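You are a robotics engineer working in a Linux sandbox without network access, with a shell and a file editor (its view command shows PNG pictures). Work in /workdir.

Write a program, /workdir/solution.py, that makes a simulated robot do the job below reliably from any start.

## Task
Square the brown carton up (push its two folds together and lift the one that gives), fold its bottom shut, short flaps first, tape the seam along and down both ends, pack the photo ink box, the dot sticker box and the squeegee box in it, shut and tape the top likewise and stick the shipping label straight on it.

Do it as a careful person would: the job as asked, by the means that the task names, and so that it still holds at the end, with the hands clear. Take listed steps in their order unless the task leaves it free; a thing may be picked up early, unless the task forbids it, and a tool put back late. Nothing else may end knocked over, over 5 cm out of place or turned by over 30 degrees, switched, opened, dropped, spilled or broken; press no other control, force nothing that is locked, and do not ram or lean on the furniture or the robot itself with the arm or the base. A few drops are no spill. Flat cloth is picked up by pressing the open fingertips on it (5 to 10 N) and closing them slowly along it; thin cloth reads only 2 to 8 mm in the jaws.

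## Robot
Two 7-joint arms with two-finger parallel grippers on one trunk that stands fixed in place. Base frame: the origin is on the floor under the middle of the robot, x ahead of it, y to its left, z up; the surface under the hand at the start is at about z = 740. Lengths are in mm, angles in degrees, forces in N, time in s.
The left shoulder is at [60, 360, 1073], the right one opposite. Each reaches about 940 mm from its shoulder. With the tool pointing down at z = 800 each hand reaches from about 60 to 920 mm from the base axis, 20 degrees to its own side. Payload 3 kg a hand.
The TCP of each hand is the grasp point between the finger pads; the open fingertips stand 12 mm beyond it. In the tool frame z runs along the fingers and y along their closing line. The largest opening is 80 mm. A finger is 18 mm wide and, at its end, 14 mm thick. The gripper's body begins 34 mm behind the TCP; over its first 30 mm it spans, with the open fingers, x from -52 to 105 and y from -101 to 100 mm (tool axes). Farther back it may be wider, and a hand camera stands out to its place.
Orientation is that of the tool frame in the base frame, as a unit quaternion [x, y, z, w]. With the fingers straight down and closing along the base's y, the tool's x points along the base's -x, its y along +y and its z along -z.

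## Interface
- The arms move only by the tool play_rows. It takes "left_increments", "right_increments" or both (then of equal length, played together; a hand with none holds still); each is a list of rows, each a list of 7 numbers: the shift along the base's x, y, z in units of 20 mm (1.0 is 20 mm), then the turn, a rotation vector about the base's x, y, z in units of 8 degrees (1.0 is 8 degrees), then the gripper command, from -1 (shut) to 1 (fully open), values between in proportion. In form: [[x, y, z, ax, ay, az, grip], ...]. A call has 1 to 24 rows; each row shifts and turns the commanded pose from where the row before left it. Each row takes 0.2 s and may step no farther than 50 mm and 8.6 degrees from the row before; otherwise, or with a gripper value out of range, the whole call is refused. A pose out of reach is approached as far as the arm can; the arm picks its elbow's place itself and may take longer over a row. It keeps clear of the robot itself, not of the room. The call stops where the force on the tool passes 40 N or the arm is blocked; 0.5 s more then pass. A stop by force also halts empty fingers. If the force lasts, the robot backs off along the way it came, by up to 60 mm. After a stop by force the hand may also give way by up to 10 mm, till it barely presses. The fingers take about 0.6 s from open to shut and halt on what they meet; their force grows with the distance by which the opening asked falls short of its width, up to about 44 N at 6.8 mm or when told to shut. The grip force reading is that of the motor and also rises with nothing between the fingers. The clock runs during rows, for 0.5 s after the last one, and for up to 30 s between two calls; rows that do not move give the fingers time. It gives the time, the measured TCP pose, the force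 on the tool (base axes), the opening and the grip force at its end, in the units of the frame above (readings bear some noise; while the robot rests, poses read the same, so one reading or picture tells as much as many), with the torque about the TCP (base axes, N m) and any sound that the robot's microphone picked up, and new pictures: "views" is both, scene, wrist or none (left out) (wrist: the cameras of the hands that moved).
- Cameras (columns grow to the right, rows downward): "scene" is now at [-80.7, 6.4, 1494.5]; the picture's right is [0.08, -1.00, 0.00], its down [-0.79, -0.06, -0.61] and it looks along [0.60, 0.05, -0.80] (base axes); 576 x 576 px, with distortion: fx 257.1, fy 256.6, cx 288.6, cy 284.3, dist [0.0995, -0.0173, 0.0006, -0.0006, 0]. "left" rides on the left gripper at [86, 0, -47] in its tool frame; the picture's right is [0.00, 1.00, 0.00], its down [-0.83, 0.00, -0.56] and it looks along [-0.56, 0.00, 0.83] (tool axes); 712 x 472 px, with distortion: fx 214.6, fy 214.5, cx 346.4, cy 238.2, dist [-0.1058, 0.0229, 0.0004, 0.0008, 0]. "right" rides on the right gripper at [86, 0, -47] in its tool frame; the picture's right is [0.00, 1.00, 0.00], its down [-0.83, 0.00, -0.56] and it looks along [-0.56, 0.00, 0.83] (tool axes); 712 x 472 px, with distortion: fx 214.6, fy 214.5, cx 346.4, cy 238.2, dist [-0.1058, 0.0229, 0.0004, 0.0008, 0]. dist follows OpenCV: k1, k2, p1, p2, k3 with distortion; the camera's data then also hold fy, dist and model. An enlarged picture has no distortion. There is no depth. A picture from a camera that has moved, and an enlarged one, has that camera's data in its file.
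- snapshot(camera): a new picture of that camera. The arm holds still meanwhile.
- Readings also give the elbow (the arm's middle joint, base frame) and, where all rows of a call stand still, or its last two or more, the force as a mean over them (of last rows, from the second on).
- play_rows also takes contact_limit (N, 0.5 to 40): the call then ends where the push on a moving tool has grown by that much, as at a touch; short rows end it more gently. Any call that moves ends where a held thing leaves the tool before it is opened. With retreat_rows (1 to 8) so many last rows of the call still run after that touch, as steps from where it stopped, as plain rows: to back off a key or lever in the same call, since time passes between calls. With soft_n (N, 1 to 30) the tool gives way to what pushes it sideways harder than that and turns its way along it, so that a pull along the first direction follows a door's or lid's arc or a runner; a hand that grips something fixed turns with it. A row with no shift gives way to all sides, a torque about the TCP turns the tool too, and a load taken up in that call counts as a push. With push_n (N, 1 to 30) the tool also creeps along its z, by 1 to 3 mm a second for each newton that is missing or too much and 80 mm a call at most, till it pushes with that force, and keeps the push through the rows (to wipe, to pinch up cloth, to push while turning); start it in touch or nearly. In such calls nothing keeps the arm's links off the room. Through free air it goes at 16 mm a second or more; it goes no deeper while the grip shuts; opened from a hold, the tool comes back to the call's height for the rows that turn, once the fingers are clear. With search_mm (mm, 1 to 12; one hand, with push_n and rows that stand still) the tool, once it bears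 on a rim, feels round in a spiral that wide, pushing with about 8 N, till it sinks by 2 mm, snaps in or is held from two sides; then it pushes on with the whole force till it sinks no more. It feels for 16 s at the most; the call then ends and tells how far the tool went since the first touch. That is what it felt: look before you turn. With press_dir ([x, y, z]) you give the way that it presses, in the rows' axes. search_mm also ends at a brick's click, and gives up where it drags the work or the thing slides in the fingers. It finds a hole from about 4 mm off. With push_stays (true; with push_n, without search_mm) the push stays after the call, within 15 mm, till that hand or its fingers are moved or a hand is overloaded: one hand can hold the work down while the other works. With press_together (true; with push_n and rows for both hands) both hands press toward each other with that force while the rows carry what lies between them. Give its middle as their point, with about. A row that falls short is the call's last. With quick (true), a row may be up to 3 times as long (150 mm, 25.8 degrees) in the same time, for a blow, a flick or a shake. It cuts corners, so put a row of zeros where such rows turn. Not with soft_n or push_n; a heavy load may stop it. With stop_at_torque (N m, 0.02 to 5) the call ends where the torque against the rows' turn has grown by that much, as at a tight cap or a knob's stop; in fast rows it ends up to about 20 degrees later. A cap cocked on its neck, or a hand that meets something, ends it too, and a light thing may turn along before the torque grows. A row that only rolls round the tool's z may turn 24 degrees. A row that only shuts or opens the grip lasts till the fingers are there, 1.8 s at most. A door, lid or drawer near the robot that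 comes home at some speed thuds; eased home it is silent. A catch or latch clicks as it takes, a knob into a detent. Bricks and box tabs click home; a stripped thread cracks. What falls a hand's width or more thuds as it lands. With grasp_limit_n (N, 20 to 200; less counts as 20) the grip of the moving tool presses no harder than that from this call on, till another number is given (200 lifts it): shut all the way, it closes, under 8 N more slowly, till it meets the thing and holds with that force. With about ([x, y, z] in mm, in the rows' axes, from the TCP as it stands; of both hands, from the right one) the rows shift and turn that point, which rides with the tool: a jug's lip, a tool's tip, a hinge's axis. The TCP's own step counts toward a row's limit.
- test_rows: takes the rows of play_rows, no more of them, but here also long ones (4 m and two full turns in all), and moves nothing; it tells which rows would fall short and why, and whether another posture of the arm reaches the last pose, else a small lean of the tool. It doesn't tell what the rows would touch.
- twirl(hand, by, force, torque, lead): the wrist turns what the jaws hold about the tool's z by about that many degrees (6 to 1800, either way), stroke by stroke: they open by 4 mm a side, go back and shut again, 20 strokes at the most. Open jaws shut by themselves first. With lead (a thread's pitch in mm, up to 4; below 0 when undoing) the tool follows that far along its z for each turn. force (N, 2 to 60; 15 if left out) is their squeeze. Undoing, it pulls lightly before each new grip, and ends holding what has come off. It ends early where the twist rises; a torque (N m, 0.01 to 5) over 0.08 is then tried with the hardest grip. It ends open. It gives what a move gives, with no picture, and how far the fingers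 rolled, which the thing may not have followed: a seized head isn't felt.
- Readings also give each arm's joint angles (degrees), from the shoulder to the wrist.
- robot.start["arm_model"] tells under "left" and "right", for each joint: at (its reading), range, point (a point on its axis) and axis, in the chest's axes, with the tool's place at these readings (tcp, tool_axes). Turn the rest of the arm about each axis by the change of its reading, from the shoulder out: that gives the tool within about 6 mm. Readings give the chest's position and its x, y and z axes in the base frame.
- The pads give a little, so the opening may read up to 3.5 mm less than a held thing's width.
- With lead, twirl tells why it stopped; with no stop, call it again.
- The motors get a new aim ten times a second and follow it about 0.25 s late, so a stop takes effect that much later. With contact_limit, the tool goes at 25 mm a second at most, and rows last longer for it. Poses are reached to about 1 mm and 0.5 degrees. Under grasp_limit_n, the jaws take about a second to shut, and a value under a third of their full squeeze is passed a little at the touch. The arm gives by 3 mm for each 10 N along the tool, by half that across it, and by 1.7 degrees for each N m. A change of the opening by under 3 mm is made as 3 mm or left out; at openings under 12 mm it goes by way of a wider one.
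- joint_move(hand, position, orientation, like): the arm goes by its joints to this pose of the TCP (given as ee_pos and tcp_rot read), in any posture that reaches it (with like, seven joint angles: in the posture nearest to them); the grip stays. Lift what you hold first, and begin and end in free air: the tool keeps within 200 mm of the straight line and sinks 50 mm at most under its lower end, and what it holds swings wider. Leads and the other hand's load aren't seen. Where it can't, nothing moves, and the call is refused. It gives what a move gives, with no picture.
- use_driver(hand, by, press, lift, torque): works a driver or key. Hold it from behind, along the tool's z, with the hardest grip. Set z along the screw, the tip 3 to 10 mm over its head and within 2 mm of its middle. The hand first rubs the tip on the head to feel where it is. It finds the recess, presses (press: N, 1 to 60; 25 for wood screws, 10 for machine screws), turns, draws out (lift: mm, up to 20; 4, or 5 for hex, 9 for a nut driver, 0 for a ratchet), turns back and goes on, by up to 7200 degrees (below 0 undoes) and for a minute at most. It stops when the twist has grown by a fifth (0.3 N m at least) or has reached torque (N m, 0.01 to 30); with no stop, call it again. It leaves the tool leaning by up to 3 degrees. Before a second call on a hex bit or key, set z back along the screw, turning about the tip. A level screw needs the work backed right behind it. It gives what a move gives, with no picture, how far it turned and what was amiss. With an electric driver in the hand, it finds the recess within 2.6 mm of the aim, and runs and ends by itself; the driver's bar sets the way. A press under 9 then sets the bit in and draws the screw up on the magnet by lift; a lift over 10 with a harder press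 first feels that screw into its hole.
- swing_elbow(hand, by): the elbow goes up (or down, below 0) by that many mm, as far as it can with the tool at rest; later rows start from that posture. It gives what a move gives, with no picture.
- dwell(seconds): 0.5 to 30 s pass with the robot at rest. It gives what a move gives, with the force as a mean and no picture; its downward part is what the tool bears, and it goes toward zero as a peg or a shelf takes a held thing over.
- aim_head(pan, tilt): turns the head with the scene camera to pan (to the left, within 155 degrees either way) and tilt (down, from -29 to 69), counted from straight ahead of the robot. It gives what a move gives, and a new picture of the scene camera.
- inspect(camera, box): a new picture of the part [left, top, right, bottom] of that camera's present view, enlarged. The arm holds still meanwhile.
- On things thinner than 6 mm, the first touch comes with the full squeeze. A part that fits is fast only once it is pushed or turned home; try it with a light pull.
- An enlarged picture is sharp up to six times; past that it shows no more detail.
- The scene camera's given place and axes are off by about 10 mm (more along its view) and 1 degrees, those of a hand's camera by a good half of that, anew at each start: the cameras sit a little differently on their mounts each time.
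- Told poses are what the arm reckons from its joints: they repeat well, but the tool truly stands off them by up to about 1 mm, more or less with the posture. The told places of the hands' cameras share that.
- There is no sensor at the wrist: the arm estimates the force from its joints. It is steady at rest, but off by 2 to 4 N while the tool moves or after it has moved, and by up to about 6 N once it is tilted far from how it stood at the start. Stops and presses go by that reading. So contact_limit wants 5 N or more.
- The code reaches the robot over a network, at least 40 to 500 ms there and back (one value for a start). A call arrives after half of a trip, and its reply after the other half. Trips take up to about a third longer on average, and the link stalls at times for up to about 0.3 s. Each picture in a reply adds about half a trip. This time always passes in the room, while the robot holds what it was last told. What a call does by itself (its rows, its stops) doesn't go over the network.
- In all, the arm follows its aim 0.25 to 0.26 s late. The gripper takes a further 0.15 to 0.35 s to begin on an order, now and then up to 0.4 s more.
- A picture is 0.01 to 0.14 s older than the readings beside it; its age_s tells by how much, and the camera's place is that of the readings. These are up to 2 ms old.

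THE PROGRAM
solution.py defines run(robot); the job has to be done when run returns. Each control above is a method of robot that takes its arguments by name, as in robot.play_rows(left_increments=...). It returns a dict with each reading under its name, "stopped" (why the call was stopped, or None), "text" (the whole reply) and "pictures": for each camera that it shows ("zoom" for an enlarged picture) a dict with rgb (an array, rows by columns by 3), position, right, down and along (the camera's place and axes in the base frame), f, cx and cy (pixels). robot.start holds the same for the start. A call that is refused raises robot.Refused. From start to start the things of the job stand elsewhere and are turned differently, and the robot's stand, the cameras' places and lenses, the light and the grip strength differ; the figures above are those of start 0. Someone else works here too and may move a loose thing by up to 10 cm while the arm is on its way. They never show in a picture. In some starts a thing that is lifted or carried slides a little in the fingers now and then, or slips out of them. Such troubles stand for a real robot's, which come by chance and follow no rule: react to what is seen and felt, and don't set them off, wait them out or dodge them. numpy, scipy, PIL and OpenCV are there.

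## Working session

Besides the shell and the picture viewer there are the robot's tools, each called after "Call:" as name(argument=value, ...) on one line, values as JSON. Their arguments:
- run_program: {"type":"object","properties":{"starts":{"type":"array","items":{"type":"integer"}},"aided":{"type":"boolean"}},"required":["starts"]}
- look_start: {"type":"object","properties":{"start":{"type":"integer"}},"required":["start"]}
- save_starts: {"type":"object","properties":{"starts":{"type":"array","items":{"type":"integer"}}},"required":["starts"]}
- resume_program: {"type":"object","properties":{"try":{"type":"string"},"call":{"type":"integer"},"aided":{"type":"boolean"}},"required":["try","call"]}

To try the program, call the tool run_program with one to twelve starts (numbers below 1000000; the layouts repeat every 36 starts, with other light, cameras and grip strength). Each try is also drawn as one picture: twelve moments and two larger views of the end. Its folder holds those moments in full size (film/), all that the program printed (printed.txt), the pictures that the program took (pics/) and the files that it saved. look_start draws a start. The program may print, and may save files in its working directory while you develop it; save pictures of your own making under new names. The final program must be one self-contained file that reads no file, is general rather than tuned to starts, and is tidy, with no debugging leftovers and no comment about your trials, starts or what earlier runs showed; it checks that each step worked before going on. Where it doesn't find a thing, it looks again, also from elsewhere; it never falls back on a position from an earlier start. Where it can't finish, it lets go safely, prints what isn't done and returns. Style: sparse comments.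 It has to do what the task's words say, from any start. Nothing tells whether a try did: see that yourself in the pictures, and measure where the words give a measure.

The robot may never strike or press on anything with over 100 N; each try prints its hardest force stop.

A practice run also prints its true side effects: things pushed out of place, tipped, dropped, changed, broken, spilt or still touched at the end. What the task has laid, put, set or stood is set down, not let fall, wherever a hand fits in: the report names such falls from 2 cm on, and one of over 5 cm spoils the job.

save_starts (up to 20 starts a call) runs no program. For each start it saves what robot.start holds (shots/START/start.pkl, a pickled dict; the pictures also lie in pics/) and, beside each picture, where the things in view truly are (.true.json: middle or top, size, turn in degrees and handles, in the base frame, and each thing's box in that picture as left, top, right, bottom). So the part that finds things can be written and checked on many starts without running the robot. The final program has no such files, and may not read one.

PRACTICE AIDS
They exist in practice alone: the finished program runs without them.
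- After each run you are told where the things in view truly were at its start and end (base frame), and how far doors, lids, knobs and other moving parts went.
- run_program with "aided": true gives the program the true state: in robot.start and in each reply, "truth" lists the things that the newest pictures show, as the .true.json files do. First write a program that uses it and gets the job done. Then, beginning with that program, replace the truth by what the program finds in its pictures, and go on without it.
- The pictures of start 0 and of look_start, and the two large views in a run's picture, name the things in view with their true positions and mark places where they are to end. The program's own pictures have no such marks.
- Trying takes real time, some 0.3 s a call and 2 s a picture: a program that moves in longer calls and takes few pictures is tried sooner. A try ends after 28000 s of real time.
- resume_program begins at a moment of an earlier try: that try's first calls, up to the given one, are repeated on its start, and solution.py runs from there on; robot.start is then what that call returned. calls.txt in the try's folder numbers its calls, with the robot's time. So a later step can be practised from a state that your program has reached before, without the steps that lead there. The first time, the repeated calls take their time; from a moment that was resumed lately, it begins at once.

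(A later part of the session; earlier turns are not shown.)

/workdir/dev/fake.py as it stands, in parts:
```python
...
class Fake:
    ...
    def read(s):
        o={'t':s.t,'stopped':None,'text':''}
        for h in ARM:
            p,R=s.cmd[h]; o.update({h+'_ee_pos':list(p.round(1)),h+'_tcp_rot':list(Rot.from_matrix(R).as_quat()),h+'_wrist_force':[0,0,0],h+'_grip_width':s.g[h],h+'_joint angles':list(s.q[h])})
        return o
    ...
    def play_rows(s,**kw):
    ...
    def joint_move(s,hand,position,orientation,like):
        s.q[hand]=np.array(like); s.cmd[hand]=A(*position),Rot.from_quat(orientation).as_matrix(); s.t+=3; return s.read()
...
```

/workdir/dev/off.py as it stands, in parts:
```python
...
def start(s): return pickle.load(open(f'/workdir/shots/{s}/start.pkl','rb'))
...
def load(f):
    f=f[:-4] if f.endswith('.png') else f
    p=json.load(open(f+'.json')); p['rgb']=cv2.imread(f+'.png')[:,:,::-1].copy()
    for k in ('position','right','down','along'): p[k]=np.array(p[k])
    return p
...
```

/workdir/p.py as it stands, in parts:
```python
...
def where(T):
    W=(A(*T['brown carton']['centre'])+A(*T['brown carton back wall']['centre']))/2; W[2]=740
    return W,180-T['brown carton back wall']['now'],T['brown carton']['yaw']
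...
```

```bash
cd /workdir; mkdir -p src; python3 - <<'E'
import json
L=json.load(open('dev/layouts.json')); L[28]['corner']=[275.72,-94.02,740]; json.dump(L,open('dev/layouts.json','w'))
E
cat > src/00_base.py <<'E'
"""Squares up a flat carton, tapes its bottom, packs it, tapes its top and labels it."""
import itertools
import cv2
import numpy as np
from scipy.spatial.transform import Rotation

TABLE=740.0
HANDS=('left','right')
OTHER={'left':'right','right':'left'}
SIDE={'left':1,'right':-1}
Z=np.array([0.0,0.0,1.0])

class Trouble(Exception):
    """A step did not go as planned."""

def vec(*values): return np.array(values,float)
def norm(v,axis=-1): return np.linalg.norm(v,axis=axis)
def unit(v): return np.asarray(v,float)/norm(v)
def sin(a): return np.sin(np.radians(a))
def cos(a): return np.cos(np.radians(a))
def heading(a): return vec(cos(a),sin(a),0)
def bearing(v): return float(np.degrees(np.arctan2(v[1],v[0])))
def wrap(a,period=360): return (a+period/2)%period-period/2
def turn(axis,angle): return Rotation.from_rotvec(unit(axis)*np.radians(angle)).as_matrix()
def spin(a): return np.array([[cos(a),-sin(a),0],[sin(a),cos(a),0],[0,0,1]])
def on_table(p): return vec(p[0],p[1],TABLE)

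def frame(z,x):
    z=unit(z); x=unit(x-z*np.dot(x,z))
    return np.column_stack([x,np.cross(z,x),z])

def lean(toward,angle,camera_low=True):
    """Fingers down and tipped toward a level direction, closing across it."""
    x=toward*cos(angle)+Z*sin(angle)
    return frame(toward*sin(angle)-Z*cos(angle),-x if camera_low else x)

def tip(point,R,opening=0):
    """The pose whose lowest fingertip corner is level with the point."""
    return point-12*R[:,2]+Z*(9*abs(R[2,0])+(opening/2+14)*abs(R[2,1])),R,opening

def shifted(pose,by,opening=None): return pose[0]+by,pose[1],pose[2] if opening is None else opening

def ease(n):
    k=np.arange(n); speed=np.minimum(1,np.minimum((k+1)/2,(n-k-0.5)/2.5))
    return np.cumsum(speed)/speed.sum()

class Glide:
    """A straight move; the tool's z swings the short way and the tool rolls about it."""
    def __init__(self,a,b,long_way=False):
        self.p,self.R,self.shift,self.opening=a[0],a[1],b[0]-a[0],b[2]
        axis=np.cross(a[1][:,2],b[1][:,2])
        self.swing=axis/(norm(axis)+1e-12)*np.arctan2(norm(axis),a[1][:,2]@b[1][:,2])
        self.roll=bearing((Rotation.from_rotvec(self.swing).as_matrix()@a[1]).T@b[1][:,0])
        if long_way: self.roll-=360*np.sign(self.roll)
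    def at(self,k): return self.p+self.shift*k,Rotation.from_rotvec(self.swing*k).as_matrix()@self.R@spin(self.roll*k),self.opening
    def steps(self,mm,degrees): return max(norm(self.shift)/mm,np.hypot(self.roll,np.degrees(norm(self.swing)))/degrees)

class Box:
    def __init__(self,middle,axes,half): self.middle,self.axes,self.half=middle,axes,np.asarray(half,float)
    def distance(self,points):
        q=abs((points-self.middle)@self.axes)-self.half
        return norm(np.maximum(q,0))+np.minimum(q.max(-1),0)

def shell(low,high,pitch):
    axes=[np.linspace(a,b,int((b-a)/pitch)+2) for a,b in zip(low,high)]
    points=np.stack(np.meshgrid(*axes),-1).reshape(-1,3)
    return points[((points==low)|(points==high)).any(1)]

FINGER=shell((-9,0,-37),(9,1,12),7)
PALM=np.vstack([shell((-21,-101,-100),(21,101,-35),12),shell((-31,-45,-110),(31,45,-70),15),shell((-52,-15,-85),(-30,15,-48),10),
                shell((75,-14,-85),(105,14,-56),10),shell((21,-6,-80),(75,6,-62),12),
                [44*heading(a)-Z*z for a in range(0,360,20) for z in range(110,230,15)]])

def hand_points(pose):
    finger=FINGER.copy(); finger[:,1]=pose[2]/2+finger[:,1]*np.interp(finger[:,2],[-37,12],[25,14])
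    return pose[0]+np.vstack([finger,finger*(1,-1,1),PALM])@pose[1].T

def clearance(poses,boxes):
    points=np.vstack([hand_points(pose) for pose in poses])
    return min([box.distance(points).min() for box in boxes],default=99)
E
cat > src/10_arm.py <<'E'

class Arm:
    """Kinematics of one arm for many postures at once, with balls for its bulk."""
    RADII=vec(*[60]*8,35,35,60,60,46,46,46,30,30,30,30,20,20)
    def __init__(self,model,chest,side):
        self.side=side; self.zero=np.array(model['at']); self.low,self.high=np.array(model['range'],float).T
        self.low[[0,2,3]],self.high[[0,2]]=(-135,-135,22),(135,135)
        self.points=np.array(model['point'])+chest; self.axes=np.array([unit(a) for a in model['axis']])
        self.tcp=np.array(model['tcp'])+chest; self.tool=Rotation.from_matrix(np.array(model['tool_axes']).T).as_matrix()
        self.cross=[np.cross(np.eye(3),a) for a in self.axes]
        self.seeds=self.low+(self.high-self.low)*np.random.default_rng(0).uniform(0.1,0.9,(120,7))
    def forward(self,q):
        n=len(q); R=np.tile(np.eye(3),(n,1,1)); t=np.zeros((n,3)); points,axes=np.empty((2,n,7,3))
        angle=(q-self.zero)[:,:,None,None]; s,c=sin(angle),1-cos(angle)
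        for i,K in enumerate(self.cross):
            points[:,i]=R@self.points[i]+t; axes[:,i]=R@self.axes[i]
            R=R+R@(s[:,i]*K+c[:,i]*(K@K)); t=points[:,i]-R@self.points[i]
        return R@self.tcp+t,R@self.tool,points,axes
    def solve(self,pose,q,rounds,clip=False):
        for k in range(rounds+1):
            state=p,R,points,axes=self.forward(q)
            miss=np.hstack([(pose[0]-p)/1000,Rotation.from_matrix(pose[1]@R.transpose(0,2,1)).as_rotvec()])
            if k==rounds: return q,norm(miss*[1000,1000,1000,300,300,300]),state
            J=np.concatenate([np.cross(axes,p[:,None]-points)/1000,axes],2)
            change=(J@np.linalg.solve(J.transpose(0,2,1)@J+1e-5*np.eye(6),miss[...,None]))[...,0]
            q=q+np.degrees(change*np.minimum(1,0.4/(abs(change).max(1,keepdims=True)+1e-9)))
            if clip: q=np.clip(q,self.low+3,self.high-3)
    def postures(self,pose,q):
        found,miss,_=self.solve(pose,np.vstack([q,self.seeds]),30,True); kept=[]
        for x in found[miss<2]:
            if all(abs(x-y).max()>7 for y in kept): kept.append(x)
        return np.array(kept).reshape(-1,7)
    def balls(self,state):
        p,R,P,W=state; W=W*np.where(np.arange(7)%2,1,-self.side)[:,None]
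        C=[P[:,2]-k*W[:,2] for k in (220,150,80)]+[P[:,3]+k*W[:,3] for k in (-60,0,60)]+[P[:,4]-k*W[:,4] for k in (300,220)]
        C+=[P[:,4]-k*W[:,4]-75*W[:,5] for k in (150,80)]+[P[:,5]+k*W[:,5] for k in (-70,10)]+[P[:,6]-k*W[:,6] for k in (160,95,30)]
        C+=[p+R@vec(0,y,-70) for y in (-75,-25,25,75)]+[p+R@vec(90,0,-68),p+R@vec(-35,0,-68)]
        return np.stack(C,1)
    def comfort(self,q,state):
        """Degrees left to the joint limits; less where the elbow nears the table or the head's post."""
        elbow=state[2][:,3]
        return np.min([np.minimum(q-self.low,self.high-q).min(1),(elbow[:,2]-930)/5,(norm(elbow[:,:2]-(-110,0))-160)/3],0)
    def follow(self,poses,q):
        score=np.full(len(q),30.0); trace=[]
        for pose in poses:
            q,miss,state=self.solve(pose,q,2); trace.append(self.balls(state))
            score=np.min([score,self.comfort(q,state),np.where(miss>5,-50,99)],0)
        return q,score,np.stack(trace,1)

def apart(a,b):
    """Score for the gap between two arms' ball traces."""
    square=(a*a).sum(-1)[...,None]+(b*b).sum(-1)[...,None,:]-2*a@np.swapaxes(b,-1,-2)
    return ((np.sqrt(abs(square))-Arm.RADII[:,None]-Arm.RADII).min((-3,-2,-1))-10)/1.5

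def dense(steps,held):
    """Closely spaced poses of both hands along steps, each a dict of poses by hand."""
    path={h:[steps[0].get(h,held[h])] for h in HANDS}
    for step in steps[1:]:
        glides={h:Glide(path[h][-1],step.get(h,path[h][-1])) for h in HANDS}
        n=int(max(g.steps(40,10) for g in glides.values()))+1
        for h,g in glides.items(): path[h]+=[g.at(k/n) for k in range(1,n+1)]
    return path

class Way:
    """One arm's way to the start of a path: a glide or a joint move, and the posture it ends in."""
    def __init__(self,glide,posture,cost,score,transit):
        self.glide,self.posture,self.cost,self.score,self.transit=glide,posture,cost,score,transit
        self.trace=self.end=None

class Plan:
    def __init__(self,score,value,rise,entry,ways,order,first):
        self.score,self.value,self.rise,self.entry,self.ways,self.order,self.first=score,value,rise,entry,ways,order,first

class Bot:
    """Moves the two arms by absolute poses (place, axes, opening)."""
    def __init__(self,robot,start):
        self.robot,self.last=robot,robot.start
        self.arm={h:Arm(start['arm_model'][h],np.array(start['chest position']),SIDE[h]) for h in HANDS}
        self.aim={h:self.pose(h) for h in HANDS}
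        self.load={h:np.zeros((0,3)) for h in HANDS}
        self.room=[]
    def pose(self,h): return np.array(self.last[h+'_ee_pos']),Rotation.from_quat(self.last[h+'_tcp_rot']).as_matrix(),self.width(h)
    def width(self,h): return self.last[h+'_grip_width']
    def force(self,h): return np.array(self.last[h+'_wrist_force'])
    def joints(self,h): return np.array(self.last[h+'_joint angles'])
    def balls(self,h): return self.arm[h].balls(self.arm[h].forward(self.joints(h)[None]))[0]

    def play(self,steps,**options):
        """One row for each step. Returns whether a touch, where one is asked for, ended the move."""
        rows={h:[] for h in steps[0]}
        for step in steps:
            for h,(p,R,opening) in step.items():
                twist=Rotation.from_matrix(R@self.aim[h][1].T).as_rotvec(degrees=True)
                rows[h].append(np.r_[(p-self.aim[h][0])/20,twist/8,np.clip(opening/40-1,-1,1)].tolist()); self.aim[h]=p,R,opening
        for i in range(0,len(steps),24):
            try:
                self.last=self.robot.play_rows(**{h+'_increments':rows[h][i:i+24] for h in rows},**options)
                fault=self.last['stopped'] or next((str(v) for k,v in self.last.items() if 'out of reach' in k),None)
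                touched=bool(self.last['stopped']) and 'contact_limit' in options
            except self.robot.Refused as refusal: fault,touched=str(refusal),False
            if fault:
                for h in rows: self.aim[h]=self.pose(h)[:2]+self.aim[h][2:]
                if touched: return True
                raise Trouble(fault)
        return False
    def sweep(self,glides,step=45,swing=8.4,hold=0,**options):
        need=max(g.steps(step,swing) for g in glides.values()); n=1 if need*step<=6 else 3
        while np.diff(np.r_[0,ease(n)]).max()*need>1: n+=1
        return self.play([{h:g.at(k) for h,g in glides.items()} for k in np.r_[ease(n),np.ones(hold)]],**options)
    def go(self,poses,**options): return self.sweep({h:Glide(self.aim[h],pose) for h,pose in poses.items()},**options)
    def grip(self,h,opening,**options): self.go({h:shifted(self.aim[h],0,opening)},hold=2,**options)

    def raised(self,h,pose,ceiling):
        lowest=np.r_[hand_points(pose)[:,2],pose[0][2]+self.load[h]@pose[1][2]].min()
        return shifted(pose,Z*max(0,ceiling-lowest))
    def free(self,trace):
        """Score for the gap between ball traces and the room."""
        gap=(trace[...,:15,2]-Arm.RADII[:15]-TABLE).min((-2,-1))
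        for box in self.room: gap=np.minimum(gap,(box.distance(trace)-Arm.RADII).min((-2,-1)))
        return gap/1.5
    def ways(self,h,rise,entry,ceiling):
        arm=self.arm[h]; q=self.joints(h)[None]
        if entry is None: return [Way(None,q[0],0,30,self.balls(h)[None].repeat(10,0))]
        up=Glide(self.aim[h],rise); q=arm.follow([up.at(k) for k in np.linspace(0,1,6)],q)[0]; out=[]
        slack=max(0,20-arm.comfort(q,arm.forward(q))[0]); fade=np.linspace(1,0,10)
        for long_way in (False,True):
            glide=Glide(rise,entry,long_way); n=9*(int(glide.steps(40,10)/9)+1)
            if abs(glide.roll)<300:
                end,score,trace=arm.follow([glide.at(k/n) for k in range(n+1)],q)
                out.append(Way(glide,end[0],long_way,score[0]+min(slack,15)*(score[0]>0),trace[0,::n//9]))
        for end in arm.postures(entry,q):
            line=end+(q-end)*fade[:,None]; state=arm.forward(line)
            out.append(Way(None,end,2+norm(end-q[0])/80,(arm.comfort(line,state)+slack*fade).min(),arm.balls(state)))
        for way in out:
            dip=(way.transit[:,:,2]-Arm.RADII)[:,6:].min()-ceiling
            way.score=min(way.score,self.free(way.transit)+slack,35+dip)
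        return out
    def options(self,h,ways,poses):
        ends,scores,traces=self.arm[h].follow(poses,np.array([way.posture for way in ways]))
        for way,end,score,trace in zip(ways,ends,np.minimum(scores,self.free(traces)),traces):
            way.end,way.score,way.trace=end,min(way.score,score),trace
        return ways
    def best_trace(self,h,poses):
        """Score and ball trace of the arm's best posture for a path, from wherever."""
        starts=self.arm[h].postures(poses[0],self.joints(h))
        if not len(starts): return -50,None
        _,scores,traces=self.arm[h].follow(poses,starts); scores=np.minimum(scores,self.free(traces))
        return scores.max(),traces[scores.argmax()]
    def plan(self,steps,ceiling,later=None):
        """Picks postures for the hands in the first step that last through all steps.

        The hands get there above the ceiling. Later steps are those that the left arm
        goes on to without a break, while the right one starts anew."""
        rise={h:self.raised(h,self.aim[h],ceiling) for h in steps[0]}
        entry={h:self.raised(h,steps[0][h],ceiling) for h in steps[0]}
        path=dense([entry]+steps,self.aim)
        ways={h:self.options(h,self.ways(h,rise.get(h),entry.get(h),ceiling),path[h]) for h in HANDS}
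        if later:
            path=dense(later,{h:path[h][-1] for h in HANDS}); right=self.best_trace('right',path['right'])[1]
            _,scores,traces=self.arm['left'].follow(path['left'],np.array([way.end for way in ways['left']]))
            if right is not None: scores=np.minimum(scores,apart(traces,right))
            for way,score in zip(ways['left'],np.minimum(scores,self.free(traces))): way.score=min(way.score,score)
        best=None; shortlist=[sorted(ways[h],key=lambda way:way.cost-min(way.score,20))[:12] for h in HANDS]
        for a,b in itertools.product(*shortlist):
            if best and min(a.score,b.score,20)-a.cost-b.cost<=best.value: continue
            orders=[(min(apart(a.transit,b.transit[:1]),apart(a.transit[-1:],b.transit),20),HANDS),
                    (min(apart(a.transit[:1],b.transit),apart(a.transit,b.transit[-1:]),20),HANDS[::-1])]
            if a.glide and b.glide: orders.insert(0,(min(apart(a.transit,b.transit),20),None))
            passing,order=max(orders,key=lambda o:o[0])
            score=min(a.score,b.score,passing,apart(a.trace,b.trace)); value=score-a.cost-b.cost
            if not best or value>best.value: best=Plan(score,value,rise,entry,dict(left=a,right=b),order,steps[0])
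        return best
    def enter(self,plan):
        """Takes the hands over the ceiling to the first step of a plan."""
        if plan.score<0: raise Trouble('no posture fits the move')
        if any(norm(plan.rise[h][0]-self.aim[h][0])>1 for h in plan.rise): self.go(plan.rise)
        if plan.order is None: self.sweep({h:plan.ways[h].glide for h in HANDS})
        for h in plan.order or ():
            if plan.ways[h].glide: self.sweep({h:plan.ways[h].glide})
            elif h in plan.entry: self.swing(h,plan.entry[h],plan.ways[h].posture)
        if any(norm(plan.first[h][0]-self.aim[h][0])+abs(plan.first[h][2]-self.aim[h][2])>1 for h in plan.first): self.go(plan.first)
    def swing(self,h,pose,posture):
        try: self.last=self.robot.joint_move(hand=h,position=pose[0].tolist(),orientation=Rotation.from_matrix(pose[1]).as_quat().tolist(),like=posture.tolist())
        except self.robot.Refused as refusal: raise Trouble(str(refusal)) from None
        self.aim[h]=self.pose(h)[:2]+self.aim[h][2:]
        if self.last['stopped']: raise Trouble(self.last['stopped'])
    def ready(self,steps,ceiling,later=None): self.enter(self.plan(steps,ceiling,later))
E
python3 - <<'E'
exec(open('/workdir/src/00_base.py').read()); exec(open('/workdir/src/10_arm.py').read())
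import pickle
s=pickle.load(open('/workdir/shots/0/start.pkl','rb')); a=Arm(s['arm_model']['right'],np.array(s['chest position']),-1)
print(a.forward(np.array([s['right_joint angles']]))[:2],s['right_ee_pos'],len(PALM),len(Arm.RADII),a.balls(a.forward(np.zeros((1,7)))).shape, s['arm_model']['right']['at'])
E
grep -h "sound\|SOUND" runs/039_start1/printed.txt | head -3; python3 - <<'E'
import json
for l in open('/workdir/runs/039_start1/log.jsonl'):
    n,k,kw,x,t=json.loads(l)
    if t: print(n,[a for a in x if not a.startswith(('left_','right_'))],{a:v for a,v in x.items() if 'sound' in a or 'heard' in a}); break
E
```

```text
(array([[ 568.85093537, -286.78009071,  981.60449786]]), array([[[-9.99997178e-01,  2.37272337e-03,  1.21720826e-04],
        [ 2.37268917e-03,  9.99997146e-01, -2.80370423e-04],
        [-1.22385720e-04, -2.80080826e-04, -9.99999953e-01]]])) [568.6, -286.1, 981.5] 878 21 (1, 21, 3) [4.53, 0.91, 3.74, 131.7, -0.06, 47.41, 8.37]
  SOUND rip
  SOUND rip
  SOUND rip
```

```bash
cd /workdir; python3 - <<'E'
import json,glob,collections
c=collections.Counter()
for f in glob.glob('/workdir/runs/*/log.jsonl'):
    for l in open(f):
        r=json.loads(l); x=r[3]
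        for a,v in x.items():
            if not a.startswith(('left_','right_','chest','head pan')) and a not in('t','stopped'): c[(a,str(v)[:70])]+=1
        if x.get('stopped'): c[('stopped',x['stopped'][:60])]+=1
for k,v in c.most_common(30): print(k,v)
E
grep -n "far\|near\|held" runs/049_start1/printed.txt | head; grep -n "" runs/044_start1/printed.txt | sed -n 1,60p | cut -c1-170 | grep -i "flip\|flared\|out\|packed"
```

```text
('4.17 times; it has an f, cx and cy of its own', '') 82
('taken', '') 61
("left joints allow a turn about the tool's z of", '[250.0, -130.0]') 49
("right joints allow a turn about the tool's z of", '[260.0, -110.0]') 42
("right joints allow a turn about the tool's z of", '[110.0, -270.0]') 41
("right joints allow a turn about the tool's z of", '[200.0, -150.0]') 30
('4.16 times; it has an f, cx and cy of its own', '') 29
("right joints allow a turn about the tool's z of", '[270.0, -100.0]') 23
("left joints allow a turn about the tool's z of", '[260.0, -130.0]') 21
('5.82 times; it has an f, cx and cy of its own', '') 21
("right joints allow a turn about the tool's z of", '[260.0, -100.0]') 19
('heard', 'rip') 19
('stops so far', '1, the hardest at 40 N') 19
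('stops so far', '2, the hardest at 40 N') 18
("right joints allow a turn about the tool's z of", '[360.0, -20.0]') 14
("right joints allow a turn about the tool's z of", '[80.0, -290.0]') 13
("left joints allow a turn about the tool's z of", '[250.0, -140.0]') 11
("right joints allow a turn about the tool's z of", '[190.0, -160.0]') 11
("right joints allow a turn about the tool's z of", '[200.0, -160.0]') 11
("right joints allow a turn about the tool's z of", '[210.0, -150.0]') 11
("left joints allow a turn about the tool's z of", '[230.0, -170.0]') 11
("left joints allow a turn about the tool's z of", '[220.0, -170.0]') 11
("right joints allow a turn about the tool's z of", '[240.0, -130.0]') 10
("right joints allow a turn about the tool's z of", '[110.0, -280.0]') 10
("left joints allow a turn about the tool's z of", '[90.0, -230.0]') 10
("right joints allow a turn about the tool's z of", '[210.0, -140.0]') 10
("right joints allow a turn about the tool's z of", '[250.0, -160.0]') 10
("right joints allow a turn about the tool's z of", '[250.0, -110.0]') 10
("right joints allow a turn about the tool's z of", '[100.0, -260.0]') 10
("right joints allow a turn about the tool's z of", '[240.0, -140.0]') 9
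8:far [650.0, -238.0, 792.0] -64.0 90 kbf90 ktf-63 kw92 fbf90 ftf82 lbf90 ltf107 lw88 rbf90 rtf106 rw88
12:near [651.0, -235.0, 792.0] -63.0 90 kbf90 ktf84 kw92 fbf90 ftf90 lbf90 ltf90 lw88 rbf90 rtf90 rw88
15:held [647.0, -234.0, 792.0] -62.0 90 kbf90 ktf90 kw92 fbf90 ftf90 lbf90 ltf90 lw88 rbf90 rtf90 rw88
11:flip [672.0, -320.0, 800.0] -68.0 87 kbf90 ktf1 kw92 ftf0 lbf90 ltf-1 lw88 rbf90 rtf-0 rw88
15:flipped [671.0, -319.0, 792.0] -68.0 90 ktf1 kw92 ftf0 lbf90 ltf-1 lw88 rbf90 rtf-0 rw88
17:== flip call 113 real 58
25:out [672.0, -321.0, 792.0] -69.0 90 ktf1 kw92 ftf0 lbf90 ltf-119 lw88 rbf90 rtf-117 rw88
27:flared [671.0, -320.0, 792.0] -69.0 90 ktf1 kw92 ftf0 lbf90 ltf-63 lw88 rbf90 rtf-61 rw88
38:out [671.0, -321.0, 792.0] -69.0 90 kbf90 ktf-117 kw92 fbf90 ftf-120 lbf90 ltf-63 lw88 rbf90 rw88
40:flared [670.0, -322.0, 792.0] -69.0 90 kbf90 ktf-62 kw92 fbf90 ftf-63 lbf90 ltf-63 lw88 rtf-61 rw88
52:packed [670.0, -322.0, 792.0] -69.0 90 kbf90 ktf-62 kw92 fbf90 ftf-63 ltf-63 lw88 rbf90 rtf-61 rw88
```

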